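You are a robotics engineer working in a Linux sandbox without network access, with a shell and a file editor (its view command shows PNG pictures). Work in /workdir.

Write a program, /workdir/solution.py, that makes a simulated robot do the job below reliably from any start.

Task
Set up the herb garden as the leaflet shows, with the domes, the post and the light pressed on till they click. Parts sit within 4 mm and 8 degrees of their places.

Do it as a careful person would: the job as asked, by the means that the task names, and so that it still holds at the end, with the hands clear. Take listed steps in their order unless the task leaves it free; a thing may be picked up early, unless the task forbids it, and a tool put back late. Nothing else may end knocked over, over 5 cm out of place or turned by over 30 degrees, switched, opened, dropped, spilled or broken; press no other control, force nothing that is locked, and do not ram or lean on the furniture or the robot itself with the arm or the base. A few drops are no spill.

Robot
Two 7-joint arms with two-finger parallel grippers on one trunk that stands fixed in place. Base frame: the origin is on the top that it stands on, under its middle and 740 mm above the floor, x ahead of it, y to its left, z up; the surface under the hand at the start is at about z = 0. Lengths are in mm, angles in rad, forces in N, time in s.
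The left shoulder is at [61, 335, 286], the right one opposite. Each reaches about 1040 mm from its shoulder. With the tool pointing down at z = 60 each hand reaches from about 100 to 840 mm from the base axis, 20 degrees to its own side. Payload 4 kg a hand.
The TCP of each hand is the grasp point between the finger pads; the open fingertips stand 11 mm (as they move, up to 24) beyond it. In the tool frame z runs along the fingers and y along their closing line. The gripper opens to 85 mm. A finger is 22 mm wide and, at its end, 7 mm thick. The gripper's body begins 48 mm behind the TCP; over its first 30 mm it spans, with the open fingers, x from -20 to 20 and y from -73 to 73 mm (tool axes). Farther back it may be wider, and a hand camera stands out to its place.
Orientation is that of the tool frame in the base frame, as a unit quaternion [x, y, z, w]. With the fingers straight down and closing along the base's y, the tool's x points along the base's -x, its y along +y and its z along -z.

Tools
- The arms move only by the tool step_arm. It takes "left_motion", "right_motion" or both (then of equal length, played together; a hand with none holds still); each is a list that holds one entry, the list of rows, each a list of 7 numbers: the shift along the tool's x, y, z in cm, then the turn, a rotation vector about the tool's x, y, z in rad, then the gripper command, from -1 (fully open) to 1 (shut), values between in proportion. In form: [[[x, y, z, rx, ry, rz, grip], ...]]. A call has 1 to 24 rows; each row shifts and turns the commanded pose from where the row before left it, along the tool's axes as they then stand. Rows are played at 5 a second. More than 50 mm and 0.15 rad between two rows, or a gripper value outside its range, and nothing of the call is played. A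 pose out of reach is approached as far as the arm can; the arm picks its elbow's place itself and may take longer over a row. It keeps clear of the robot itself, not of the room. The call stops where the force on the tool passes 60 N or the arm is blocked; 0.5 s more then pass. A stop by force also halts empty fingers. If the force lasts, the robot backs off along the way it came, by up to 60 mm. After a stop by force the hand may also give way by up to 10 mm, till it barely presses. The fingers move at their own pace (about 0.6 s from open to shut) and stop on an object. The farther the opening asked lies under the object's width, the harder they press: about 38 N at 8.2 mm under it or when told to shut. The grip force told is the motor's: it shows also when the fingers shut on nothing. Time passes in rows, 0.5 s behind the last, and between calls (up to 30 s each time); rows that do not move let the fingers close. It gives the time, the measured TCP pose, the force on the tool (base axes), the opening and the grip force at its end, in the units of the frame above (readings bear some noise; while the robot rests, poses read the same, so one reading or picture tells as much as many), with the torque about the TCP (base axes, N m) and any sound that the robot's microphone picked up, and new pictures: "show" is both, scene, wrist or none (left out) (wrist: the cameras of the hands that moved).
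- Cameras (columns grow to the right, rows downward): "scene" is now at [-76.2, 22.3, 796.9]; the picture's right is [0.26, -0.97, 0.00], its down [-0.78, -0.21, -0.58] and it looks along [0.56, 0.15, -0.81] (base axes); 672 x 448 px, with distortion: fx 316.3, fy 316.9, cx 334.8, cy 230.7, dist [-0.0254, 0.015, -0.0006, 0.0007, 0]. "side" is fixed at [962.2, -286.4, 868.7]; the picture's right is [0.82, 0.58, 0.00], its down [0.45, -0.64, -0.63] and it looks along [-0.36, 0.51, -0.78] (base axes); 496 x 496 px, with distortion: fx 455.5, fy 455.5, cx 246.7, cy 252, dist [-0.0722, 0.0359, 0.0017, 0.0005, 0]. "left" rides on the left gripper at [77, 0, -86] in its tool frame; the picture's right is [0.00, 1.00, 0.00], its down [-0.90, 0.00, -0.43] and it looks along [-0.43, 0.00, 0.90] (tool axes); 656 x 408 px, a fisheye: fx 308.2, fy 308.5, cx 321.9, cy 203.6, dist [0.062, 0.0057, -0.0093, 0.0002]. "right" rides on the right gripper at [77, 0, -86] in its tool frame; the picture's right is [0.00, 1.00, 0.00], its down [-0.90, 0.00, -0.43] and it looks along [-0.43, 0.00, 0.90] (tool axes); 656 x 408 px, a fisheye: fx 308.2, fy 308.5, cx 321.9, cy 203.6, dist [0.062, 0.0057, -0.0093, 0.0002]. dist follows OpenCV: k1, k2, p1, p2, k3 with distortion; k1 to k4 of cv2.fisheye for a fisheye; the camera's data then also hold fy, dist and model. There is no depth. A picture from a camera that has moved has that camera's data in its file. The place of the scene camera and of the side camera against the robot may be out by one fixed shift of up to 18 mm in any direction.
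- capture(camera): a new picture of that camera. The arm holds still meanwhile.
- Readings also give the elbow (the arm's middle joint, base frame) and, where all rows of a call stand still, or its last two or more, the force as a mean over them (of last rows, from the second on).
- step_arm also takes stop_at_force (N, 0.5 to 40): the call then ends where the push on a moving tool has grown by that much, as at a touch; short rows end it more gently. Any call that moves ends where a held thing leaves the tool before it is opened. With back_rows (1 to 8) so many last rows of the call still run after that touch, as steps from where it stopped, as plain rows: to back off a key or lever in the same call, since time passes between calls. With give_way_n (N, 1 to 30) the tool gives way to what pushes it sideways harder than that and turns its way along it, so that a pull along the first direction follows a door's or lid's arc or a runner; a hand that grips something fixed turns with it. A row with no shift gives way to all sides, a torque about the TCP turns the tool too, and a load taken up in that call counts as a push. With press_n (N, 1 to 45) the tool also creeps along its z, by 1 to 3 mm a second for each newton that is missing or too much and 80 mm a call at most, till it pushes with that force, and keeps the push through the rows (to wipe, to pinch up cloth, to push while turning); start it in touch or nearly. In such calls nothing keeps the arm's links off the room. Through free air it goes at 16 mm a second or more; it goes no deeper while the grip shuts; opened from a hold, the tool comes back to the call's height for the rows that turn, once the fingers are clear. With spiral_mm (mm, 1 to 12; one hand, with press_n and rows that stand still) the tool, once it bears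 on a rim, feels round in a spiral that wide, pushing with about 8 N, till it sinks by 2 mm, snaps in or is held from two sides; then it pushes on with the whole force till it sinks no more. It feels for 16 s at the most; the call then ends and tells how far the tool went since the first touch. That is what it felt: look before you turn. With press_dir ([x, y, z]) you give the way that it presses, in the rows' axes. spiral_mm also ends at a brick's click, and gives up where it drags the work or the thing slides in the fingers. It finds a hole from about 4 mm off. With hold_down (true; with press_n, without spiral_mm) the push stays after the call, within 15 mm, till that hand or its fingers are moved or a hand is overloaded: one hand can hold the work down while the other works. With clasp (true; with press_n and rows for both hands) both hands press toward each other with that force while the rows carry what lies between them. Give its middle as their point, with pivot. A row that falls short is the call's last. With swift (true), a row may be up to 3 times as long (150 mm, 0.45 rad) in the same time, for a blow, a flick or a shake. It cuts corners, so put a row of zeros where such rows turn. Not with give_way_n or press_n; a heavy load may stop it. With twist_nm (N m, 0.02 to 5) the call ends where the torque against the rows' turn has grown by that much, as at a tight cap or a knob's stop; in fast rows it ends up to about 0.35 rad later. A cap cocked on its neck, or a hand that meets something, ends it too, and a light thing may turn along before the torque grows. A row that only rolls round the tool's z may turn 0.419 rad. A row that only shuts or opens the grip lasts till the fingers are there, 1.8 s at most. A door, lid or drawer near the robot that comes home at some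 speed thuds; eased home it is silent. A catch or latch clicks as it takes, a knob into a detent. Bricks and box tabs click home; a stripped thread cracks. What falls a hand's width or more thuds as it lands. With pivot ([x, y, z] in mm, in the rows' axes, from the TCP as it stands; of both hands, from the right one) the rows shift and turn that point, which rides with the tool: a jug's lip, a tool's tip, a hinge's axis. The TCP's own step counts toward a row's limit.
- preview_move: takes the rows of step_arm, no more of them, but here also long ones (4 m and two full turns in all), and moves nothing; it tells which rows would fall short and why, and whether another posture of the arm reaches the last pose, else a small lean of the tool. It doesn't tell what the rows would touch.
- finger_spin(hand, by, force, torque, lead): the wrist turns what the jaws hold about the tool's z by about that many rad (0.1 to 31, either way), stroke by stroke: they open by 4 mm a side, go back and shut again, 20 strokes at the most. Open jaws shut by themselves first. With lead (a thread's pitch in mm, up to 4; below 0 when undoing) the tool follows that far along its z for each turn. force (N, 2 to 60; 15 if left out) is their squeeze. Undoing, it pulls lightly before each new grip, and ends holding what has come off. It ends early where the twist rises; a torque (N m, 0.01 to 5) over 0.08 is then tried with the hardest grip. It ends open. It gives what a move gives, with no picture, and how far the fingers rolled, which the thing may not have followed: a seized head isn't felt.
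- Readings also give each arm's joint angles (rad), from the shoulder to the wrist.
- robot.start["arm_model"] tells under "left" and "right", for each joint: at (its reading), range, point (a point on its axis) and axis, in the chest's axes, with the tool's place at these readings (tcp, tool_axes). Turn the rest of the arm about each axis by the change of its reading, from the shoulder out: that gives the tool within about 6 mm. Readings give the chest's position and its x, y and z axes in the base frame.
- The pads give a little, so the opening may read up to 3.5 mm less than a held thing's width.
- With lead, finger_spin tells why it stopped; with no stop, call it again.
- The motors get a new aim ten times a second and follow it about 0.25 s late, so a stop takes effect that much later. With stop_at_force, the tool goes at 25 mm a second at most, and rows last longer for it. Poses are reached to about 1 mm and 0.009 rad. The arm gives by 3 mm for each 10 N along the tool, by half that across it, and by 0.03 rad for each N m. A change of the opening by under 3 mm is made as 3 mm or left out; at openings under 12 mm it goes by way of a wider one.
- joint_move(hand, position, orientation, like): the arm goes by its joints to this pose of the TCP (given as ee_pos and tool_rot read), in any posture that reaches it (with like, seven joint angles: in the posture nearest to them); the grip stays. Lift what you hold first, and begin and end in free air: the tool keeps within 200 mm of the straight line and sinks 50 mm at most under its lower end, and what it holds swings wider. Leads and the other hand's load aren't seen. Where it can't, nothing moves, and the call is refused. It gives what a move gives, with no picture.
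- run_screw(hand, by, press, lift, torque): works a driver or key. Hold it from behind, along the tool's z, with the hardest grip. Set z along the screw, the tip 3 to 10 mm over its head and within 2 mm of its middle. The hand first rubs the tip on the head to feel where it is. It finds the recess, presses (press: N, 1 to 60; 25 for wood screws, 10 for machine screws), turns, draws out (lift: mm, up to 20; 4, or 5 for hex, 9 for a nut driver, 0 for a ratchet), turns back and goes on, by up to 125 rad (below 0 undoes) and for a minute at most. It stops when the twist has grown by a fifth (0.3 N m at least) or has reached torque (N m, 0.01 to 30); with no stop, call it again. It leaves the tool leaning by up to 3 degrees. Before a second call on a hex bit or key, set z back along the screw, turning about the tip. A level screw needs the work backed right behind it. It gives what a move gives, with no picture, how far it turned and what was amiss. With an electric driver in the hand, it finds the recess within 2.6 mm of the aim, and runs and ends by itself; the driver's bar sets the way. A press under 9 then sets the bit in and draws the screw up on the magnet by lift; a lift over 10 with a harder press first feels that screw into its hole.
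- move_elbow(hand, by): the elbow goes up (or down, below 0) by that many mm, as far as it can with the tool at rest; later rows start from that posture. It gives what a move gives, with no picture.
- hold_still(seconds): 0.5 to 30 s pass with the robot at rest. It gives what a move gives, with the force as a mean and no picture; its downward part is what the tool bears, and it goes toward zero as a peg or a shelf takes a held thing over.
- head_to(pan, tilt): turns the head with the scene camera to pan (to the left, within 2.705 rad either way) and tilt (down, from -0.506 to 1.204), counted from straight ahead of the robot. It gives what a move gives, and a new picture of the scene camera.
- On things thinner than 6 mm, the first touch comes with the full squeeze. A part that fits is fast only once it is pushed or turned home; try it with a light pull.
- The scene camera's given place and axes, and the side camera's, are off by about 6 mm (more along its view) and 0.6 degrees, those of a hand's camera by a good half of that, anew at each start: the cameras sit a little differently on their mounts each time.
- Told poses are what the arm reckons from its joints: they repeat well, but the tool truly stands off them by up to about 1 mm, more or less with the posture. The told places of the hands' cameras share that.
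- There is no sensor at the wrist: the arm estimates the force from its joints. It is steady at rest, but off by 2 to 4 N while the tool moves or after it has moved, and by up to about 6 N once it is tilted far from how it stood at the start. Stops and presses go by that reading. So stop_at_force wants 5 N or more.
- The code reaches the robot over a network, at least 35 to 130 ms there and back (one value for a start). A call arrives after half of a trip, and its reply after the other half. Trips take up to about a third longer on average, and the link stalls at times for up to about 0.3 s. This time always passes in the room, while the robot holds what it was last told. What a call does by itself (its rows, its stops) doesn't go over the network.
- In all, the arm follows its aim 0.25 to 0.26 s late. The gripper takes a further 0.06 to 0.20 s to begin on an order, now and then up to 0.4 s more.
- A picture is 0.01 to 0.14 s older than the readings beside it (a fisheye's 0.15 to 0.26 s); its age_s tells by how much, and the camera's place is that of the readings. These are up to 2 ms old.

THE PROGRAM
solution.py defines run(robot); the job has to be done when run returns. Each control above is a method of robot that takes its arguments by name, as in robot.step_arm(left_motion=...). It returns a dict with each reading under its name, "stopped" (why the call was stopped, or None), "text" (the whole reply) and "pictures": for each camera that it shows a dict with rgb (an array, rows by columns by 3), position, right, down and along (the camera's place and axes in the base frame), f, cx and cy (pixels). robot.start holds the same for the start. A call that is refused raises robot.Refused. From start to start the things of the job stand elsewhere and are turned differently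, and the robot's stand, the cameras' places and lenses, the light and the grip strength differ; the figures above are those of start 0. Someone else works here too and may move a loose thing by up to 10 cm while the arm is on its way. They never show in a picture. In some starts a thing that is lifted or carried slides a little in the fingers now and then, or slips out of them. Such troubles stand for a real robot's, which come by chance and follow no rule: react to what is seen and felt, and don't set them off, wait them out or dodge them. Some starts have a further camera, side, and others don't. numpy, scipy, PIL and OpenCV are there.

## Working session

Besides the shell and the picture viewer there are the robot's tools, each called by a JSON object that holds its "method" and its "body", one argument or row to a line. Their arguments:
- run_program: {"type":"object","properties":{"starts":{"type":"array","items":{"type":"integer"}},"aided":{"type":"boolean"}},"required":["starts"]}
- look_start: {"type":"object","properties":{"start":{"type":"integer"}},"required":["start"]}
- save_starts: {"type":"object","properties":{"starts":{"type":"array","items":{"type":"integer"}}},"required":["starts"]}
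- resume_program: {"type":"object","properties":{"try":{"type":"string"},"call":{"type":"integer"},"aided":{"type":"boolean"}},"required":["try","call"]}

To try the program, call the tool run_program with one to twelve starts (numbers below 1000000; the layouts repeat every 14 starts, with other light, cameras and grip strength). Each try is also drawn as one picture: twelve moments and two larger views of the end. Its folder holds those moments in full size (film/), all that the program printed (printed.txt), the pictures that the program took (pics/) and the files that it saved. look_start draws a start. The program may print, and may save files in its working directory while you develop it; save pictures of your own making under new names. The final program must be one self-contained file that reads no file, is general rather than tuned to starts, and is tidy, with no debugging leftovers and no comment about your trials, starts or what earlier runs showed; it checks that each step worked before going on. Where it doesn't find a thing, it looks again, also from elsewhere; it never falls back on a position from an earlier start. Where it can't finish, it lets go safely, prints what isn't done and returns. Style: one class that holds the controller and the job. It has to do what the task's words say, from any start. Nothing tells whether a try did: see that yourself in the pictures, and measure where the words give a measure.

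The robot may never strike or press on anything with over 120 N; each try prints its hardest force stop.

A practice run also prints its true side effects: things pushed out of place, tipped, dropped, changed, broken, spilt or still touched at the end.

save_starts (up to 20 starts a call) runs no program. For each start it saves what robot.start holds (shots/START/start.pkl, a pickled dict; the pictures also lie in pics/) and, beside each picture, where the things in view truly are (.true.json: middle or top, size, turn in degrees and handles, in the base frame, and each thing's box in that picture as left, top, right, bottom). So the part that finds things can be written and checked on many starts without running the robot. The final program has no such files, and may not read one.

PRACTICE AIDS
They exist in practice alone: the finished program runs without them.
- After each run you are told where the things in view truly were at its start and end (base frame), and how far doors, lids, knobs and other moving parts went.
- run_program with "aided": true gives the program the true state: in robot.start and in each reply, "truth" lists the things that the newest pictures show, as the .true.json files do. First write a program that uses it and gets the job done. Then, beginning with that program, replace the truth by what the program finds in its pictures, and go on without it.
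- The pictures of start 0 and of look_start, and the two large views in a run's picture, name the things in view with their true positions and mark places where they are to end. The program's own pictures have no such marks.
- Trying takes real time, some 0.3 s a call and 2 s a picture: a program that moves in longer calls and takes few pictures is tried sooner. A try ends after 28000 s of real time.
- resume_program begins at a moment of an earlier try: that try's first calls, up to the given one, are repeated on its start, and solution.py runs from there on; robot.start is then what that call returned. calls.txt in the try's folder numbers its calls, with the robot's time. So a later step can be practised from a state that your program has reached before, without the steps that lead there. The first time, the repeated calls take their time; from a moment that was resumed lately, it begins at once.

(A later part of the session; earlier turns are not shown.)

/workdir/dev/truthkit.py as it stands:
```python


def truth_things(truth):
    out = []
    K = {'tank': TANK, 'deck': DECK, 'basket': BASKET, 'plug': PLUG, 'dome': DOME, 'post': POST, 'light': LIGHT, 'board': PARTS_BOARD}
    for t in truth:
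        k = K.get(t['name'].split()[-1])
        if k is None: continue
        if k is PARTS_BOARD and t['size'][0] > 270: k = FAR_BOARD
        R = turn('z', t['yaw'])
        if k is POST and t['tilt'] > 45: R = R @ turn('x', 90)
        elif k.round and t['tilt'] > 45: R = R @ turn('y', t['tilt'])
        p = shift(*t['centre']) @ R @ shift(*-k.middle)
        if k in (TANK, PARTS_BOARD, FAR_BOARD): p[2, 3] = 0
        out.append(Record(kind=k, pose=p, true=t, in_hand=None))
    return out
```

```bash
cd /workdir; ls runs | tail -12; ls runs/050_start153 runs/050_start153/pics | head -150; cat runs/050_start153/printed.txt; cat runs/050_start153/calls.txt | tail -80
```

```text
049_start142
049_start143
049_start144
049_start145
049_start146
050_start147
050_start148
050_start149
050_start150
050_start151
050_start152
050_start153
runs/050_start153:
calls.txt
film
film.png
pics
printed.txt
solution.py

runs/050_start153/pics:
000_left.json
000_left.png
000_right.json
000_right.png
000_scene.json
000_scene.png
000_side.json
000_side.png
008_left.json
008_left.png
011_left.json
011_left.png
015_left.json
015_left.png
020_left.json
020_left.png
024_left.json
024_left.png
027_left.json
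027_left.png
031_left.json
031_left.png
035_left.json
035_left.png
038_left.json
038_left.png
042_left.json
042_left.png
045_left.json
045_left.png
049_left.json
049_left.png
053_left.json
053_left.png
056_left.json
056_left.png
066_left.json
066_left.png
069_left.json
069_left.png
075_left.json
075_left.png
080_left.json
080_left.png
083_left.json
083_left.png
087_left.json
087_left.png
090_left.json
090_left.png
095_left.json
095_left.png
098_left.json
098_left.png
109_left.json
109_left.png
117_left.json
117_left.png
122_left.json
122_left.png
125_left.json
125_left.png
134_left.json
134_left.png
138_left.json
138_left.png
145_left.json
145_left.png
149_left.json
149_left.png
152_left.json
152_left.png
159_left.json
159_left.png
163_left.json
163_left.png
167_left.json
167_left.png
172_left.json
172_left.png
175_left.json
175_left.png
178_left.json
178_left.png
184_left.json
184_left.png
187_left.json
187_left.png
195_left.json
195_left.png
199_left.json
199_left.png
202_left.json
202_left.png
205_left.json
205_left.png
212_left.json
212_left.png
215_left.json
215_left.png
223_left.json
223_left.png
227_left.json
227_left.png
230_left.json
230_left.png
233_left.json
233_left.png
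239_left.json
239_left.png
242_left.json
242_left.png
246_left.json
246_left.png
250_left.json
250_left.png
254_left.json
254_left.png
257_left.json
257_left.png
262_left.json
262_left.png
265_left.json
265_left.png
272_left.json
272_left.png
276_left.json
276_left.png
279_left.json
279_left.png
282_left.json
282_left.png
291_left.json
291_left.png
294_left.json
294_left.png
300_left.json
300_left.png
304_left.json
304_left.png
308_left.json
Setback: stopped in row 4 (left hand): the arm was blocked; the commanded pose is now the measured one
Setback: stopped in row 10 (left hand): the held thing left the tool; the commanded pose is now the measured one
Setback: moved: dome
Stopping: not found: dome
Not done: dome, post, light
438 694.4 s capture
439 706.9 s step_arm
440 708.0 s hold_still
441 708.0 s capture
442 713.2 s step_arm
443 714.2 s hold_still
444 714.3 s capture
445 718.4 s step_arm
446 719.4 s hold_still
447 719.5 s capture
448 722.4 s step_arm
449 723.4 s hold_still
450 723.5 s capture
451 726.7 s step_arm
452 727.7 s hold_still
453 727.8 s capture
454 732.8 s step_arm
455 734.4 s step_arm
456 735.4 s hold_still
457 735.5 s capture
458 767.8 s step_arm
459 768.8 s hold_still
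460 768.9 s capture
461 774.1 s step_arm
462 775.1 s hold_still
463 775.2 s capture
464 778.8 s step_arm
465 779.9 s hold_still
466 779.9 s capture
467 785.0 s step_arm
468 786.4 s step_arm
469 787.4 s hold_still
470 787.4 s capture
471 792.5 s step_arm
472 793.5 s hold_still
473 793.6 s capture
474 797.8 s step_arm
475 798.9 s hold_still
476 798.9 s capture
477 832.8 s step_arm
478 833.9 s hold_still
479 833.9 s capture
480 839.0 s step_arm
481 842.1 s step_arm
482 843.1 s hold_still
483 843.2 s capture
484 848.3 s step_arm
485 849.4 s hold_still
486 849.5 s capture
487 853.7 s step_arm
488 854.7 s hold_still
489 854.8 s capture
490 859.8 s step_arm
491 861.3 s step_arm
492 862.3 s hold_still
493 862.4 s capture
494 865.0 s step_arm
495 866.0 s hold_still
496 866.1 s capture
497 900.6 s step_arm
498 901.7 s hold_still
499 901.8 s capture
500 904.0 s step_arm
501 905.0 s hold_still
502 905.1 s capture
503 910.1 s step_arm
504 913.9 s step_arm
505 915.0 s hold_still
506 915.0 s capture
507 919.0 s step_arm
508 920.0 s hold_still
509 920.1 s capture
510 925.9 s step_arm
511 928.2 s step_arm
512 929.3 s hold_still
513 929.3 s capture
514 932.4 s step_arm
515 933.4 s hold_still
516 933.5 s capture
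517 967.0 s step_arm
```

View /workdir/runs/050_start153/film.png

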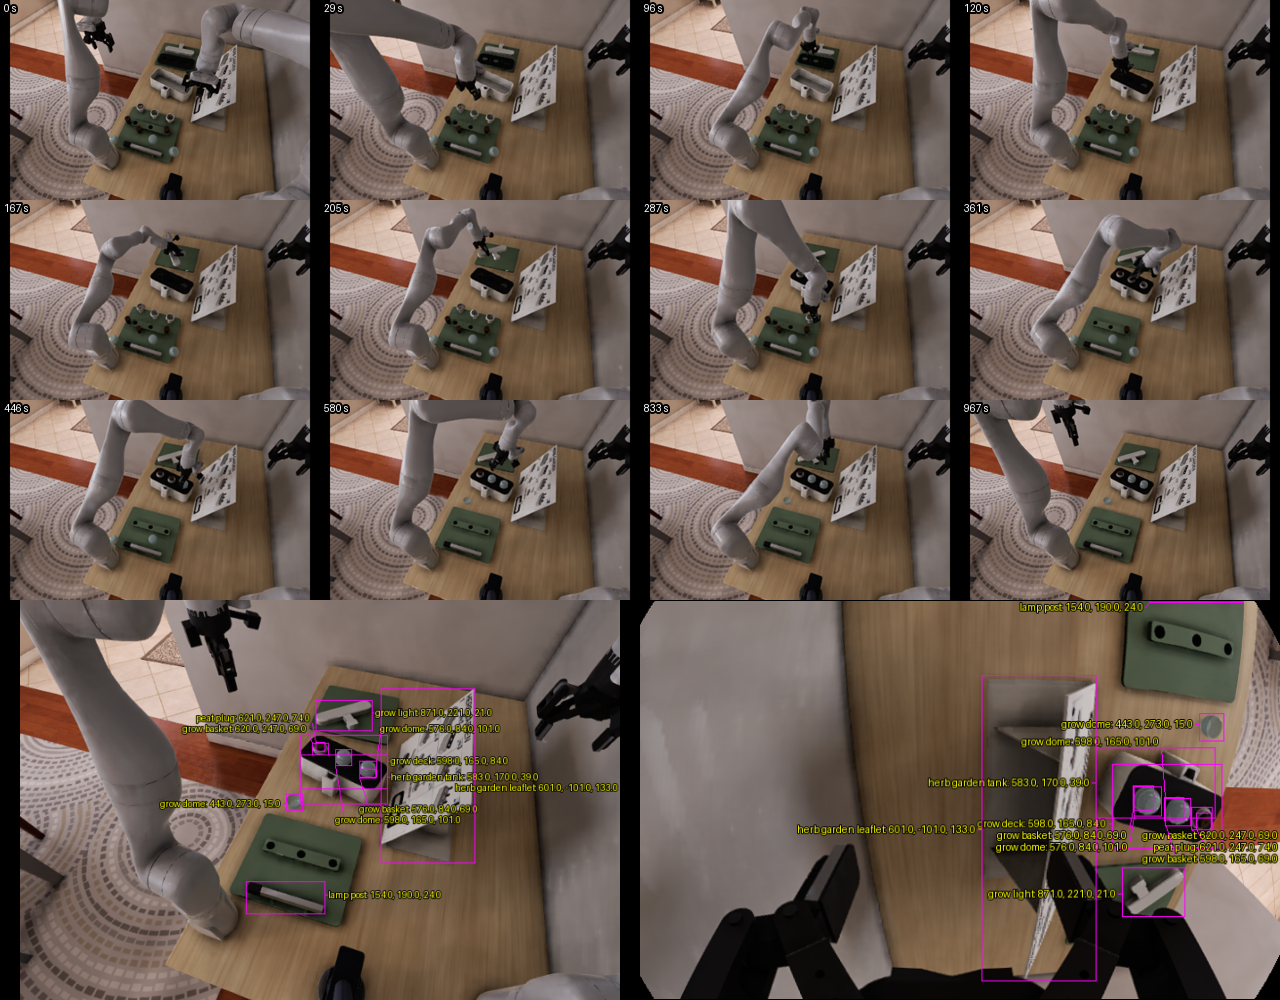

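```bash
cd /workdir; ls runs/050_start153/pics/*.png | tail -60 | xargs -n1 basename | tr '\n' ' '; sed -n 360,440p runs/050_start153/calls.txt | tr '\n' ';'; cat dev/src/d3_find.py
```

```text
342_left.png 345_left.png 348_left.png 351_left.png 355_left.png 358_left.png 365_left.png 373_left.png 377_left.png 381_left.png 384_left.png 388_left.png 391_left.png 398_left.png 401_left.png 409_left.png 413_left.png 417_left.png 420_left.png 424_left.png 431_left.png 434_left.png 438_left.png 441_left.png 446_left.png 449_left.png 452_left.png 456_left.png 459_left.png 462_left.png 465_left.png 469_left.png 472_left.png 475_left.png 478_left.png 481_left.png 484_left.png 487_left.png 491_left.png 494_left.png 497_left.png 501_left.png 505_left.png 508_left.png 511_left.png 515_left.png 518_left.png 521_left.png 525_left.png 529_left.png 532_left.png 535_left.png 539_left.png 542_left.png 546_left.png 549_left.png 553_left.png 556_left.png 560_left.png 563_left.png 360 566.5 s step_arm;361 567.6 s hold_still;362 567.6 s capture;363 569.0 s step_arm;364 570.5 s step_arm;365 572.3 s step_arm;366 573.6 s step_arm;367 574.8 s step_arm;368 576.3 s step_arm;369 577.4 s hold_still;370 577.4 s capture;371 579.8 s step_arm;372 580.9 s hold_still;373 580.9 s capture;374 586.0 s step_arm;375 587.3 s step_arm;376 588.4 s hold_still;377 588.4 s capture;378 591.1 s step_arm;379 592.2 s hold_still;380 592.2 s capture;381 603.8 s step_arm;382 604.9 s step_arm;383 605.9 s hold_still;384 606.0 s capture;385 607.6 s hold_still;386 608.8 s step_arm;387 609.9 s step_arm;388 612.2 s step_arm;389 613.3 s hold_still;390 613.3 s capture;391 618.4 s step_arm;392 619.4 s hold_still;393 619.4 s capture;394 624.5 s step_arm;395 627.6 s step_arm;396 628.7 s hold_still;397 628.7 s capture;398 633.8 s step_arm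;399 634.8 s hold_still;400 634.8 s capture;401 644.6 s step_arm;402 645.4 s step_arm;403 646.4 s hold_still;404 646.5 s capture;405 649.7 s step_arm;406 650.7 s hold_still;407 650.8 s capture;408 654.9 s step_arm;409 656.0 s hold_still;410 656.0 s capture;411 661.1 s step_arm;412 662.8 s step_arm;413 663.9 s hold_still;414 663.9 s capture;415 666.6 s step_arm;416 667.6 s hold_still;417 667.7 s capture;418 670.7 s step_arm;419 671.8 s hold_still;420 671.8 s capture;421 674.1 s step_arm;422 675.1 s hold_still;423 675.2 s capture;424 679.1 s step_arm;425 680.2 s hold_still;426 680.2 s capture;427 682.7 s step_arm;428 683.7 s hold_still;429 683.8 s capture;430 686.2 s step_arm;431 687.3 s hold_still;432 687.3 s capture;433 689.6 s step_arm;434 690.6 s hold_still;435 690.7 s capture;436 693.3 s step_arm;437 694.4 s hold_still;438 694.4 s capture;439 706.9 s step_arm;440 708.0 s hold_still;
    # ------------------------------------------------------------ finding things

    def of_kind(self, *parts):
        return [thing for part in parts for thing in self.things if thing.kind is part]

    def hulls(self, views):
        """For each cell of the grid and each colour, how well the views agree that the cell has that colour.

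        Pixels that a known thing accounts for count for little.
        """
        cells = GRID.reshape(-1, 3)
        total = np.zeros((len(cells), len(PALETTE) + 1), np.float32)
        for view in views:
            pixels = np.vstack([project(view, some).astype(np.float32) for some in np.array_split(cells, 40)])
            seen = np.flatnonzero(sample(view.clear, pixels) > 0.99)
            if self.tank.pose is not None:
                behind = seen[sample(shadow(view, TANK.solids, self.tank.pose), pixels[seen]) > 0]
                hidden = blocked(view.camera[:3, 3], cells[behind], TANK.solids, self.tank.pose)
                seen = np.setdiff1d(seen, behind[hidden], True)
            shares = {colour: share / np.float32(255) for colour, share in view.shares.items()}
            shares["black"] += shares["brown"]
            for thing in self.obstacles():
                covered = shadow(view, thing.kind.solids, thing.pose) > 0
                for colour in {"white", "black"} if thing.kind is LEAFLET else set(thing.kind.edges.colour) - {""}:
                    shares[colour] = np.where(covered, np.minimum(shares[colour], 0.35), shares[colour])
            total[seen] += sample(np.dstack([*shares.values(), view.clear]), pixels[seen])
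        return (total[:, :-1] / np.maximum(total[:, -1:], 2)).reshape(GRID.shape[:3] + (-1,))

    @staticmethod
    def guesses(part, hulls, rests, floors):
        """Resting poses in which a kind of thing fills its colours' hulls, with their scores, the best first."""
        def values(spots, cells, colours):
            x, y, z = (np.clip(spots[:, axis, None] + cells[:, axis], 0, GRID.shape[axis] - 1) for axis in range(3))
            return hulls[x, y, z, colours] ** (2 if part is POST else 3)

        stride = 1 + int(part.radius / 110)
        spots = np.argwhere(np.ones(GRID.shape[:2] + (1,), bool)[::stride, ::stride]) * stride
        out = []
        for rest in rests:
            pairs, colours = template(part, rest)
            telling = colours == max(colours, key=lambda colour: list(PALETTE)[colour] != "white")
            headings = np.arange(0, 360, 360 if part.round and abs(rest[2, 2]) > 0.99 else min(10, 900 // part.radius))
            for pose in np.concatenate([shift(z=floor) @ turn("z", headings) for floor in floors]):
                inner, outer = np.round(apply(pose, pairs) / CELL).astype(int).swapaxes(0, 1)
                near = spots[values(spots, inner[telling][:10], colours[telling][:10]).mean(1) > 0.15]
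                for some, least in ((np.flatnonzero(telling)[:30], 0.08), (slice(None), 0.12)):
                    gain = values(near, inner[some], colours[some]) - values(near, outer[some], colours[some])
                    score = (gain.mean(1) + gain[:, telling[some]].mean(1)) / 2
                    near, score = near[score > least], score[score > least]
                out += [(score[i], shift(*GRID[tuple(near[i])]) @ pose @ rest, rest) for i in np.argsort(-score)[:60]]
        return sorted(out, key=lambda guess: -guess[0])

    def find(self, part, views, hulls, floors=(0,), within=(-np.inf, np.inf)):
        """Looks for the missing things of a kind between two values of x; those that it finds get their poses."""
        missing = [thing for thing in self.missing() if thing.kind is part]
        if not missing:
            return
        enough = 6 + 6 * len(missing) if part.round or part is POST else 3
        searches = [(part.rests, floors, 0.0, enough)]
        if any(thing.fell for thing in missing):
            searches.append((part.tumbles, range(0, 101, 10), 0.04, enough + 15))
        found, chosen = [], []
        for rests, heights, doubt, enough in searches:
            tried = []
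            for score, pose, rest in self.guesses(part, hulls, rests, heights):
                middle, reach = apply(pose, [part.middle])[0], min(0.7 * part.radius, 60)
                if (any(np.linalg.norm(middle - at) < reach and way is rest and axis @ pose[:3, 2] > 0.88
                        for at, way, axis in tried) or not within[0] < middle[0] < within[1]
                        or self.inland(middle) < 0 or not self.can_rest(part, pose)):
                    continue
                tried.append((middle, rest, pose[:3, 2]))
                found += [(agreement - doubt + 0.1 * score, guess)
                          for agreement, guess in self.try_guess(part, pose, views) if agreement - doubt > 0.52]
                chosen = []
                for _, guess in sorted(found, key=lambda option: -option[0]):
                    if not self.overlaps(part, guess.pose, chosen):
                        chosen.append(guess)
                if len(tried) >= enough * (1 if len(chosen) >= len(missing) else 3):
                    break
        for thing, guess in zip(missing, chosen):
            thing.pose = guess.pose
            self.fit([thing], views, [FLAT if part in (TANK, *SCENERY) else LOOSE], (4, 2.5, 2))
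            self.level(thing, views)

    def try_guess(self, part, pose, views):
        """Fits a guessed pose and its twins to the views; yields those that could be true, with their agreements."""
        reaches = (25, 16, 10, 6, 3, 2) if part is LEAFLET else (10, 6, 3, 2)
        for twin in self.twins(part, pose):
            guess = Record(kind=part, pose=pose @ twin)
            self.fit([guess], views, [FLAT if part in (TANK, *SCENERY) else LOOSE], reaches)
            agreement, shown = self.agreement([guess], views)
            if part is POST and agreement < 0.35:
                return
            if agreement > 0.5 and shown > 0.6 * part.radius and self.can_rest(part, guess.pose):
                yield agreement, guess

    @staticmethod
    def twins(part, pose):
        return turn("z", AROUND[::2]) if part is POST and lean(pose) < 30 else part.twins

    def can_rest(self, part, pose):
        """Whether a thing at a pose would be borne by something, without being sunk into anything."""
        boards = self.of_kind(PARTS_BOARD, FAR_BOARD)
        if part in (TANK, *SCENERY):
            return "board" in part.name or not self.overlaps(part, pose, self.obstacles(*boards))
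        points = apply(pose, part.skin)
        height = points[:, 2] - np.nan_to_num(self.bare_height(points))
        unseen = BOARD_TOP * (sum(board.pose is not None for board in boards) < 2)
        borne = min(height.min() - unseen, self.gaps(pose[None], part.skin, self.obstacles())[0]) < 9
        sunk = min(np.percentile(height, 10), np.median(height[points[:, 2] < points[:, 2].min() + 4])) < -3.5
        return borne and not sunk and not self.overlaps(part, pose, self.obstacles(*boards))

    def level(self, thing, views):
        """Stands a thing that is all but upright truly so, and gives a round one a level x axis."""
        if thing.kind.round:
            axis = thing.pose[:3, 2]
            thing.pose = (shift(*thing.pose[:3, 3]) @ turn("z", np.degrees(np.arctan2(axis[0], -axis[1])))
                          @ turn("x", lean(thing.pose)))
        floors = np.array([0, BOARD_TOP, DECK_TOP])
        floor = floors[np.abs(floors - thing.pose[2, 3]).argmin()]
        if thing.kind is DOME and lean(thing.pose) < 45 and thing.pose[2, 3] < 20:
            self.rest_dome(thing, views)
        elif lean(thing.pose) < (4 if thing.kind.round else 1) and abs(thing.pose[2, 3] - floor) < 2.5:
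            thing.pose = shift(*thing.pose[:2, 3], floor) @ turn("z", heading_of(thing.pose))
            self.fit([thing], views, [FLAT], (3, 2))

    def rest_dome(self, dome, views):
        """A dome's outline hardly tells its tilt, so it is tried both flat and leaning on a board's edge."""
        around = apply(turn("z", np.arange(0, 360, 2.0)), [[24, 0, 0]])[:, 0]
        start, options = dome.pose, []
        for tilts, bonus in (([0], 0.02), (np.arange(8, 28), 0)):
            dome.pose = start
            heading, tilt = (grid.ravel() for grid in np.meshgrid(np.arange(0, 360, 10), tilts))
            for _ in range(3):
                x, y, _ = apply(dome.pose, [DOME.middle])[0]
                poses = shift(x, y) @ turn("z", heading) @ turn("x", tilt) @ shift(*-DOME.middle)
                rim = apply(poses, around)
                height = (np.nan_to_num(self.bare_height(rim)) - rim[..., 2]).max(1)
                dome.pose = shift(z=height.min()) @ poses[height.argmin()]
                self.fit([dome], views, [(3, 3, 0.05, 0.03, 0.03, 0.03)], (4, 2))
            if not options or height.min() < options[0][2] + 1:
                options.append((self.agreement([dome], views)[0] + bonus, dome.pose, height.min()))
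        dome.pose = max(options, key=lambda option: option[0])[1]

    @staticmethod
    def overlaps(part, pose, things):
        """Whether a thing at a pose would lie partly within one of the things."""
        core = apply(pose, part.middle + 0.7 * (part.skin - part.middle))
        return any((distance(body, apply(inverse(thing.pose), core), 1.0) < 0).mean() > 0.1
                   for thing in things for body in thing.kind.solids)

    def inland(self, points):
        """How far points lie within the table's outline."""
        return -(points[..., :2] @ self.table[:, :2].T + self.table[:, 2]).max(-1)

    def bare_height(self, points):
        """The height of the table or board under points; not a number off the table."""
        height = np.where(self.inland(points) > 25, 0.0, np.nan)
        for board in self.of_kind(PARTS_BOARD, FAR_BOARD):
            if board.pose is not None:
                local = apply(inverse(board.pose), points * [1, 1, 0] + [0, 0, 5])
                height[distance(board.kind.solids[0], local, 1.0) < 0] = BOARD_TOP
        return height

    def calibrate(self, views):
        """Finds the colour cast, the table's outline and how the camera truly sits on the hand."""
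        self.balance(views)
        for view in views:
            self.develop(view)
        hulls = self.hulls(views)
        top = cv2.erode((hulls[:, :, 0, :2].sum(2) > 0.6).astype(np.uint8), np.ones((3, 3), np.uint8))
        _, labels, sizes, _ = cv2.connectedComponentsWithStats(top)
        cells = np.isin(labels, 1 + np.flatnonzero(sizes[1:, cv2.CC_STAT_AREA] > 300))
        self.table = ConvexHull(GRID[:, :, 0, :2][cells]).equations - [0, 0, 1.5 * CELL]
        marks = [Record(kind=part, pose=pose) for part in (TANK, DECK) for pose in
                 [pose for _, pose, _ in self.guesses(part, hulls, part.rests, (0,))[:40]
                  if not self.overlaps(part, pose, self.obstacles())][:1]]
        self.fit(marks, views, [(8, 8, 10 * (mark.kind is DECK) + 0.05, 0.03, 0.03, 6) for mark in marks],
                 (14, 10, 7, 4, 2.5, 2), mount=True)
        self.calibrated = True
        for view in views:
            self.develop(view)

    def find_missing(self, views):
        """Looks for all missing things in the views; returns whether none is missing any more."""
        self.find_in_place(self.garden(), views)
        if self.tank.pose is None:
            self.find_garden(views)
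        if self.tank.pose is not None:
            self.find_in_seats(views)
            for thing in self.things:
                self.find_in_place([thing], views)
            sides = {PARTS_BOARD.name: (-np.inf, self.tank.pose[0, 3]), FAR_BOARD.name: (self.tank.pose[0, 3], np.inf)}
            floors = (0, BOARD_TOP, DECK_TOP if self.seats[0].thing else DECK_TOP - 6)
            for parts in ((*SCENERY, DECK), (LIGHT, POD, PLUG, DOME), (BASKET, POST)):
                if any(thing.pose is None for thing in self.of_kind(*parts)):
                    hulls = self.hulls(views)
                    for part in parts:
                        self.find(part, views, hulls, (0,) if part in SCENERY else floors,
                                  sides.get(part.name, (-np.inf, np.inf)))
        return not self.missing()

    def find_in_place(self, things, views):
        """Looks whether missing things, as one body, are still about where they were last seen."""
        first = things[0]
        if first.pose is None and first.last is not None and not (first.fell and first.kind.round):
            for thing in things:
                thing.pose = thing.last
            loose = not first.seated and first.kind not in SCENERY
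            if not self.follow(things, views, LOOSE if loose else FLAT, 0.68 if first.kind is POST else 0.6):
                for thing in things:
                    thing.pose = None
            elif loose:
                self.level(first, views)

    def find_garden(self, views):
        """Finds the tank, by the deck once that is on it, and with it all that has been fitted."""
        deck = self.seats[0].thing
        if deck is None:
            return self.find(TANK, views, self.hulls(views))
        self.find(DECK, views, self.hulls(views), (deck.last[2, 3],))
        if deck.pose is None:
            return
        options = []
        for twin in (0, 180):
            swing = turn("z", heading_of(deck.pose) + twin - heading_of(deck.last))
            move = shift(*deck.pose[:2, 3], 0) @ swing @ shift(*-deck.last[:2, 3], 0)
            guess = Record(kind=TANK, pose=move @ self.tank.last)
            options.append((self.agreement([guess], views)[0] + 0.05 * move[0, 0], move))
        for thing in self.garden():
            thing.pose = max(options, key=lambda option: option[0])[1] @ thing.last
        self.follow(self.garden(), views)

    def find_in_seats(self, views):
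        """Looks for missing parts in the free seats."""
        for seat in self.seats:
            thing = next((thing for thing in self.of_kind(seat.kind) if thing.pose is None), None)
            if thing and seat.thing is None and seat.carrier.thing:
                thing.pose = self.seat_poses(seat)[0]
                if self.follow([thing], views, LOOSE if seat.kind is DOME else IN_SEAT, 0.62):
                    self.take_seat(thing)
                else:
                    thing.pose = None

    def survey(self):
        """Looks over the table, calibrates the camera and finds everything."""
        views = self.look_from([pointing(*place) for place in SURVEY])
        self.calibrate(views)
        if not self.find_missing(views):
            self.search(views)
        self.fit(self.things, views, [FLAT if lean(thing.pose) < 0.5 else LOOSE for thing in self.things],
                 (3, 2, 2), mount=True)
        for thing in self.things:
            self.level(thing, views)

    def search_rounds(self, surveyed):
        """Tool poses to look from, round by round: where a missing thing was, over the whole table, then elsewhere."""
        places = [apply(thing.last, [thing.kind.middle])[0] for thing in self.missing() if thing.last is not None]
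        if places:
            yield self.vantages(np.r_[places[0][:2], 40], 4, 200.0)
        if not surveyed:
            yield [shift(z=self.skyline()) @ pointing(*place) for place in SURVEY]
        for x in (230, 450, 700, 950):
            yield np.concatenate([self.vantages(np.array([x, y, 20.0]), 3) for y in (60, 340)])

    def search(self, views=()):
        """Looks for what is missing till it is found. From the third round on, a part may lie in any way."""
        views = list(views)
        for number, tools in enumerate(self.search_rounds(bool(views))):
            for thing in self.missing():
                thing.fell |= number >= 2 and bool(thing.kind.grips) and not thing.seated
            fresh = self.look_from(tools)
            views += fresh
            self.lose_moved(fresh, self.garden())
            if self.find_missing(views):
                return
        self.things = [thing for thing in self.things if thing.pose is not None or thing.kind not in SCENERY]
        if self.missing():
            raise Stuck("not found: " + ", ".join(thing.kind.name for thing in self.missing()))

    # ------------------------------------------------------------ keeping track

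    def garden(self):
        return [thing for thing in self.things if thing.seated]

    def lose(self, thing, fell=False):
        """Notes that a thing has to be looked for; after a fall it may lie in any way."""
        thing.fell = fell
        for other in self.garden() if thing.seated else [thing]:
            if other.pose is not None:
                other.last, other.pose = other.pose, None

    def follow(self, things, views, spread=FLAT, least=0.5):
        """Fits things, as one body, to new views; returns whether they are there, or None if too little shows."""
        before = [thing.pose for thing in things]
        if self.agreement(things, views)[1] < 5 * len(things) ** 0.8 + 15 * (self.tank in things):
            return None
        self.fit(things, views, [spread], (np.clip(2 * spread[0], 4, 10), 4, 2.5, 2))
        there = bool(self.agreement(things, views)[0] > least)
        if not there:
            for thing, pose in zip(things, before):
                thing.pose = pose
        return there

    def measure_garden(self):
        """Looks at the tank and all that is on it from several sides."""
        views = self.look_from(self.vantages(apply(self.tank.pose, [[0, 20, DECK_TOP]])[0], 3))
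        if not self.follow(self.garden(), views):
            self.lose(self.tank)
            raise Setback("the tank has been moved")
        return views

    def lose_moved(self, views, but):
        """Gives up for lost the things that the views don't show where they were, and returns them."""
        gone = []
        for thing in self.placed(*but):
            agreement, shown = self.agreement([thing], views)
            if agreement < 0.3 and shown > max(18, thing.kind.radius / 3):
                pose = thing.pose
                if not self.follow([thing], views, STEADY, 0.45):
                    gone.append(thing)
                thing.pose = pose
        for thing in gone:
            self.lose(thing)
        return gone

    def check(self, view, *but, least=0.35):
        """Makes sure that what a view shows is where it was; returns how the garden stands off its place in it.

        That small offset is the error of the arm's posture there, so it holds for what the hand does next.
        """
        garden = self.garden()
        before = [thing.pose for thing in garden]
        gone = [self.tank] if self.follow(garden, [view], STEADY, least) is False else []
        offset = self.tank.pose @ inverse(before[0])
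        for thing, pose in zip(garden, before):
            thing.pose = pose
        gone += self.lose_moved([view], [*but, *garden])
        if self.tank in gone:
            self.lose(self.tank)
        if gone:
            raise Setback("moved: " + ", ".join(thing.kind.name for thing in gone))
        if apart(before[0], offset @ before[0])[0] > 4.5:
            self.garden_measured = False
            raise Setback("the tank has shifted")
        return offset

    def fit_in_hand(self, view):
        """Measures how the held thing sits between the fingers: it may have slid, swung, rolled or given way.

        Returns how well the view bears that out.
        """
        thing, part, best = self.held, self.held.kind, None
        holds = [thing.in_hand] + [hold for hold in self.as_gripped if max(apart(thing.in_hand, hold)) > 2.5]
        rolls = [0] + both_ways(7, 14) if part is POST and self.grip.width > 20 else [0]
        squash = np.diag([1, min((view.width - 0.8) / self.grip.width, 1) if part is DOME else 1, 1, 1])
        near = (1.5, 0.4, 1.0, 1.5, 1 if part is POST else 2, 1.5), (5, 3, 2, 1.5)
        far = (6, 0.6, 6, 3, 12 if part.round else 3, 3), (14, 10, 7, 4, 2.5, 1.5)
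        doubt = 0.1 if part.round else 0.13 if part is POST and lean(thing.pose) > 45 else 0.05
        tries = [(0, near, 0.0), (0, far, doubt)]
        if not part.round:
            tries += [(swing, near, doubt) for swing in both_ways(7, 15, 25)]
        if part is LIGHT:
            tries += [(swing, far, 0.25) for swing in both_ways(7, 15, 25)]
        for hold, roll, (swing, (spread, reaches), penalty) in product(holds, rolls, tries):
            start = turn("y", swing) @ hold @ turn("z", roll)
            thing.pose = view.tool @ squash @ start
            self.fit([thing], [view], [spread], reaches, [view.tool])
            agreement = self.agreement([thing], [view])[0] - penalty - abs(roll) / 400
            if best is None or agreement > best[0]:
                best = agreement, thing.pose @ inverse(squash @ start) @ start
        thing.pose = best[1]
        thing.in_hand = inverse(view.tool) @ thing.pose
        return best[0]
```

```bash
cd /workdir; cat dev/kit.py; cat dev/dbg.py; cat dev/t39.py; cat dev/mk.sh; cat runs/050_start153/pics/435_left.json 2>/dev/null | head -30
```

```text
import time,pickle,sys,json,glob,os
_P=sorted(glob.glob('/workdir/dev/src/*.py'))
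_src=''.join(open(f).read() for f in _P)+open('/workdir/dev/truthkit.py').read()
open('/tmp/_all.py','w').write(_src); exec(compile(_src,'/tmp/_all.py','exec'))
np.set_printoptions(precision=2,suppress=True,linewidth=170)
def new(st):
    st=dict(st); st['pictures']={'left':{'position':apply(motion(st['left_ee_pos'],Rotation.from_quat(st['left_tool_rot']).as_rotvec()),[CAMERA])[0]}}
    return HerbGarden(Record(start=st))
def loadrun(d,names):
    st=pickle.load(open(d+'/start.pkl','rb')) if os.path.exists(d+'/start.pkl') else pickle.load(open('/workdir/shots/3/start.pkl','rb'))
    g=new(st); g.views=[]; recs=[]
    for n in names:
        r=pickle.load(open(f'{d}/{n}.pkl','rb')); p=r['pictures']['left']
        if 'tool' in r: tool=r['tool']
        else:
            tool=np.eye(4); tool[:3,3]=r['pose'][0]; tool[:3,:3]=r['pose'][1]
        g.views.append(g.make_view(p,tool,r.get('w',85))); recs.append(r)
    return g,recs
def bgr(view): return (255*(np.clip(view.image[:,:,::-1]/255,0,1))**0.75).astype(np.uint8).copy()
STARTS=[28,29,30,31,32,33,34,35,39,40,41]
def survey(s,names=None,mount=True):
    d=f'/workdir/runs/015_start{s}'
    g,recs=loadrun(d,names or [f's{i}' for i in range(13)])
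    if mount:
        m=np.load(d+'/mount.npy'); g.mount=m if m.shape==(4,4) else motion(m[:3],np.radians(m[3:])); g.calibrated=True
    g.balance(g.views)
    for v in g.views: g.develop(v)
    seen=[]
    for r in [pickle.load(open(d+'/start.pkl','rb'))]+recs:
        for t in r['truth']:
            if not any(u['name']==t['name'] and np.linalg.norm(np.subtract(u['centre'],t['centre']))<15 for u in seen): seen.append(t)
    g.truth=truth_things(seen)
    return g

LAB={'wood':(90,160,210),'green':(40,140,40),'brown':(0,0,230),'blue':(255,160,0),'white':(255,255,255),'black':(120,0,120)}
def labels(v): return (sum(v.shares[k][...,None]*np.array(c) for k,c in LAB.items())*(.3+.7*v.clear[...,None])).astype(np.uint8)
def tile(ims,cols,out='/tmp/m.png'):
    ims=list(ims); H=max(i.shape[0] for i in ims); W=max(i.shape[1] for i in ims)
    ims=[np.pad(i,((0,H-i.shape[0]),(0,W-i.shape[1]),(0,0))) for i in ims]
    while len(ims)%cols: ims.append(np.zeros_like(ims[0]))
    cv2.imwrite(out,np.vstack([np.hstack(ims[i:i+cols]) for i in range(0,len(ims),cols)]))
def overlay(g,v,things,scale=1,crop=None,reach=2.5,found=True):
    im=bgr(v); o=np.zeros(2)
    if crop is not None:
        P=np.vstack([project(v,apply(t.pose,t.kind.corners)) for t in crop]); lo=np.clip(P.min(0)-12,0,[640,390]).astype(int); hi=np.clip(P.max(0)+12,lo+8,[656,408]).astype(int)
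        im=im[lo[1]:hi[1],lo[0]:hi[0]]; o=lo
        if scale>20: scale=scale/max(im.shape[:2])
    im=cv2.resize(im,None,fx=scale,fy=scale,interpolation=cv2.INTER_CUBIC)
    for t in things:
        f=g.match_edges(v,t,reach)
        if not f: continue
        px=project(v,f.points); n=unit(project(v,f.points+.1*unit(f.pull))-px)
        for p,nn,of,st,ol in zip(px,n,f.offset,f.strength,f.outline):
            q=lambda p: tuple(np.round(((p-o+.5)*scale-.5)*16).astype(int))
            cv2.circle(im,q(p),16,(0,0,255) if ol else (255,0,255),-1,cv2.LINE_AA,4)
            if found and st>.15: cv2.line(im,q(p),q(p+of*nn),(0,255,255),1,cv2.LINE_AA,4)
    return im
def twist(m): return np.r_[m[:3,3],np.degrees(rotvec(m))]
def yaw(p): return np.degrees(np.arctan2(p[1,0],p[0,0]))
def centre(t): return apply(t.pose,[t.kind.middle])[0]
def restore(d,n):
    r=pickle.load(open(f'{d}/v{n:03d}.pkl','rb')); st=r['state']
    g=new(pickle.load(open(d+'/start.pkl','rb')))
    g.mount,g.gain,g.table,g.reply,g.calibrated=st['mount'],st['gain'],st['table'],st['reply'],True
    for t,u in zip(g.things,st['things']):
        for k in ('pose','last','in_hand','seated','clicked','fell'): setattr(t,k,u.get(k))
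    if len(st['things'])<16: g.things[-1].pose=shift(570,-2,0)
    g.held=g.things[st['held']] if st['held'] is not None else None
    for s,i in zip(g.seats,st['seats']): s.thing=g.things[i] if i is not None else None
    g.grip=Record(**st['grip']) if st['grip'] else None; g.opening=st['opening']
    g.as_gripped=inverse(between(g.grip.hold,g.grip.tool,[0,.5,1] if apart(g.grip.hold,g.grip.tool)[1]>1 else [0])) if g.grip else None
    g.biases=[st['bias']] if 'bias' in st else [r['pictures']['left']['position']-apply(r['tool'],[CAMERA])[0]]
    return g,g.make_view(r['pictures']['left'],g.tool(),r['w']),r
def restore_plan(d,n):
    st=pickle.load(open(f'{d}/plan{n:03d}.pkl','rb'))
    g=new(pickle.load(open(d+'/start.pkl','rb')))
    g.mount,g.gain,g.table,g.reply,g.calibrated=st['mount'],st['gain'],st['table'],st['reply'],True
    for t,u in zip(g.things,st['things']):
        for k in ('pose','last','in_hand','seated','clicked','fell'): setattr(t,k,u.get(k))
    if len(st['things'])<16: g.things[-1].pose=shift(570,-2,0)
    g.held=g.things[st['held']] if st['held'] is not None else None
    for s,i in zip(g.seats,st['seats']): s.thing=g.things[i] if i is not None else None
    g.grip=Record(**st['grip']) if st['grip'] else None; g.opening=st['opening']; g.biases=[st.get('bias',np.zeros(3))]
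    return g


import pickle, time, traceback
np.set_printoptions(precision=1, suppress=True, linewidth=220)


class Dbg(HerbGarden):
    n = 0
    truth = []
    off = np.zeros(3)

    def say(self, *a):
        print('%6.1f' % self.reply['time_s'], *a)

    def state(self):
        return dict(things=[dict(name=t.kind.name, pose=t.pose, last=t.last, in_hand=t.in_hand, seated=t.seated, clicked=t.clicked, fell=t.fell) for t in self.things],
                    held=self.things.index(self.held) if self.held else None, mount=self.mount, gain=self.gain, table=self.table, reply={k: v for k, v in self.reply.items() if k != 'pictures'},
                    seats=[self.things.index(s.thing) if s.thing else None for s in self.seats], grip=self.grip and vars(self.grip), opening=self.opening, bias=np.mean(self.biases, 0))

    def look(self):
        self.wait(0.5)
        if self.held:
            self.held.pose = self.tool() @ self.held.in_hand
        r = self.listen(self.robot.capture(camera='left'))
        self.truth = r.get('truth', []); self.note_bias(r['pictures']['left'])
        pickle.dump(dict(pictures=r['pictures'], truth=self.truth, tool=self.tool(), w=self.width(), state=self.state()), open('v%03d.pkl' % self.n, 'wb'))
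        v = self.make_view(r['pictures']['left'], self.tool(), self.width()); v.n = self.n; self.n += 1
        return v

    def listen(self, reply):
        r = super().listen(reply)
        for l in reply['text'].splitlines():
            if l.startswith('heard'): self.say('      ', l, [t.kind.name for t in self.things if t.clicked])
        return r

    def put_back(self):
        if self.held: self.say('PUT BACK')
        super().put_back()

    def cmp(self, t):
        if t.pose is None: return 'lost'
        c = apply(t.pose, [t.kind.middle])[0]
        s = '%s at %s tilt %.1f yaw %.1f' % (t.kind.name, c, lean(t.pose), heading_of(t.pose))
        m = [u for u in self.truth if u['name'].split()[-1] == t.kind.name.split()[-1]]
        if m:
            u = min(m, key=lambda u: np.linalg.norm(c - u['centre']))
            s += ' | err %s true tilt %d yaw %d' % (c - u['centre'] - self.off, u['tilt'], u['yaw'])
        return s

    def survey(self):
        t0 = time.time(); super().survey(); self.say('survey %.0fs' % (time.time() - t0), 'mount', self.mount[:3, 3], np.degrees(rotvec(self.mount)))
        self.truth = self.robot.start.get('truth', [])
        m = [u for u in self.truth if 'tank' in u['name']]
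        if m: self.off = apply(self.tank.pose, [TANK.middle])[0] - m[0]['centre']
        for t in self.things: self.say('  ', self.cmp(t))

    def find_missing(self, views):
        miss = [t for t in self.things if t.pose is None]; r = super().find_missing(views)
        self.say('find_missing', len(views), 'views up to v%d' % views[-1].n, r, [self.cmp(t) for t in miss] if len(miss) < 15 else [t.kind.name for t in miss if t.pose is None]); return r

    def follow(self, things, views, *a):
        thing = things[0]; b = thing.pose; a0 = self.agreement(things, views); r = super().follow(things, views, *a); d = apart(b, thing.pose)
        if r is False or not thing.seated or len(views) > 1 or self.target: self.say('  follow v%d' % views[-1].n, r, 'agree %.2f->%.2f/%.0f moved %s %.1f' % (a0[0], *self.agreement(things, views), (thing.pose - b)[:3, 3], d[1]), self.cmp(thing) if not thing.seated or len(views) > 1 else 'garden')
        return r

    def fit_in_hand(self, view):
        b = self.held.in_hand; r = super().fit_in_hand(view); m = self.held.in_hand @ inverse(b)
        self.say('  in hand v%d agree %.2f/%.0f w %.1f' % (view.n, r, self.agreement([self.held], [view])[1], self.width()), m[:3, 3], np.degrees(rotvec(m)), self.cmp(self.held)); return r

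    def fetch(self, thing, grip):
        T = thing.pose @ grip.tool
        self.say('FETCH', self.cmp(thing), 'grip at', grip.hold[:3, 3], 'lean %.0f head %.0f' % (180 - lean(T), heading_of(T)), 'w', grip.width); super().fetch(thing, grip)

    def set_down(self, spot):
        self.say('SETDOWN', spot[:3, 3], '%.0f' % heading_of(spot)); super().set_down(spot)

    def insert(self, seat, index):
        T = self.seat_poses(seat)[index] @ inverse(self.held.in_hand)
        self.say('INSERT', seat.kind.name, self.seats.index(seat), 'lean %.0f head %.0f' % (180 - lean(T), heading_of(T))); self.target = (seat, index)
        try: super().insert(seat, index)
        finally: self.target = None
    target = None

    def play(self, poses, hand='left', **o):
        r = super().play(poses, hand, **o)
        if 'press_n' in o or r or self.held and 'stop_at_force' in o:
            e = ''
            if self.target and self.held:
                tip = [[0, SOCKET_Y * (self.held.kind is LIGHT), 0]]; P = self.seat_poses(self.target[0])[self.target[1]]
                e = 'off %s' % (apply(self.tool() @ self.held.in_hand, tip) - apply(P, tip))[0]
            self.say('    ', {k: v for k, v in o.items() if k != 'press_dir'}, e or self.tool()[:3, 3], 'F', self.force(), 'w', self.width(), (r or '')[:90], ' '.join(l for l in self.reply['text'].splitlines() if 'spiral' in l or 'felt' in l)[:250])
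        return r

    def press_from_above(self, thing):
        self.say('PRESS', self.cmp(thing)); super().press_from_above(thing); self.say('   clicked', thing.clicked)

    def measure_post(self):
        p = self.of_kind(POST)[0]; b = apply(p.pose, [POST.button])[0]; super().measure_post(); self.say('post top', b, '->', apply(p.pose, [POST.button])[0], self.cmp(p))

    def choose(self, part):
        t0 = time.time(); pickle.dump(self.state(), open('plan%03d.pkl' % self.n, 'wb')); r = super().choose(part); self.say('choose %.1fs cost %.1f' % (time.time() - t0, r[1].cost if r[1] else -1), 'spot' if r[1] and r[1].spot is not None else ''); return r

    def nudge(self, thing):
        self.say('NUDGE', self.cmp(thing)); super().nudge(thing)

    def make_room(self, thing):
        self.say('MAKE ROOM', self.cmp(thing)); super().make_room(thing)

    def review(self):
        super().review()
        if self.due() is DOME: self.say('play', [np.round((s.carrier.thing.pose - self.seat_poses(s.carrier)[0])[:3, 3], 1).tolist() for s in self.free_seats(DOME)])

    def measure_garden(self):
        v = super().measure_garden(); self.say('garden', ' '.join('%s %.2f/%.0f' % (t.kind.name, *self.agreement([t], v)) for t in self.garden())); return v

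    fails = 0
    def recover(self):
        self.fails += 1
        if isinstance(__import__('sys').exc_info()[1], ValueError): traceback.print_exc(file=__import__('sys').stdout)
        if self.fails > MAXFAIL: raise Stuck('debug limit')
        super().recover()


MAXFAIL = 9


def run(robot):
    import sys
    pickle.dump({k: v for k, v in robot.start.items() if k != 'pictures'}, open('start.pkl', 'wb'))
    out = sys.stdout; sys.stdout = log = open('log.txt', 'w'); t0 = time.time()
    try: g = Dbg(robot); g.run()
    except Exception: traceback.print_exc(file=log)
    finally: sys.stdout = out; log.close()
    L = open('log.txt').read().splitlines()
    print('\n'.join([l[:110] for l in L[:-1] if l.startswith(('Setback', 'Stopping'))][:8] + L[-1:]), '| sim %.0f real %.0f' % (g.reply['time_s'], time.time() - t0))
exec(open('/workdir/dev/kit.py').read())
d='/workdir/runs/040_start113'
g=restore(d,102)[0]
b=[s for s in g.seats if s.kind is DOME][1].thing
g.unseat(b)
def V(n):
    r=pickle.load(open(f'{d}/v{n:03d}.pkl','rb')); return g.make_view(r['pictures']['left'],r['tool'],r['w'])
views=[V(n) for n in range(100,107)]
pod=g.of_kind(POD)[0]
ax=unit(np.array([-22,-22,5.])); c=np.array([525,245,105.])
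R=Rotation.align_vectors([ax],[[0,0,1]])[0].as_rotvec()
pod.pose=motion(c,R)@shift(*-POD.middle)
g.fit([pod],views,[LOOSE],(10,6,3,2)); g.fit([pod],views,[LOOSE],(10,6,3,2))
print(centre(pod),lean(pod.pose),g.agreement([pod],views),[g.agreement([pod],[v]) for v in views])
tile([overlay(g,v,[pod],300,[pod]) for v in views[:8]],4)
p=pod.pose; pod.pose=None
print('rest',g.can_rest(POD,p))
t0=time.time(); H=g.hulls(views); print(time.time()-t0)
for rests,fl in ((POD.rests,(0,BOARD_TOP,DECK_TOP)),):
    t0=time.time(); G=g.guesses(POD,H,rests,fl); print(time.time()-t0,len(G))
    for i,(s,q,r) in enumerate(G):
        m=apply(q,[POD.middle])[0]
        if i<6 or np.linalg.norm(m-apply(p,[POD.middle])[0])<10 and q[:3,2]@p[:3,2]>.9: print(i,s,m,lean(q),q[:3,2]@p[:3,2],g.can_rest(POD,q))
#!/bin/bash
cd /workdir; if [ "$1" = final ]; then cat dev/src/*.py > solution.py; else cat dev/src/*.py dev/dbg.py $@ > solution.py; fi; python -c "import solution"
```

```bash
cd /workdir; cat runs/050_start153/pics/420_left.json; python - <<'E'
import cv2,numpy as np
d='runs/050_start153/pics/'
ns=[391,398,401,409,413,417,420,424,431,434,438,441,446,449,452,456]
ims=[]
for n in ns:
    im=cv2.imread(d+'%03d_left.png'%n); im=cv2.resize(im,None,fx=.6,fy=.6,interpolation=cv2.INTER_AREA); cv2.putText(im,str(n),(5,20),0,.7,(0,255,255),2); ims.append(im)
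cv2.imwrite('/tmp/m.png',np.vstack([np.hstack(ims[i:i+4]) for i in range(0,16,4)]))
E
```

```text
{"position": [508.5, 293.1, 309.4], "right": [0.8667, 0.4989, -0.0019], "down": [0.3814, -0.66, 0.6473], "along": [0.3216, -0.5617, -0.7622], "f": 308.2, "cx": 321.9, "cy": 203.6, "fy": 308.5, "dist": [0.062, 0.0057, -0.0093, 0.0002], "model": "fisheye", "age_s": 0.201}
```

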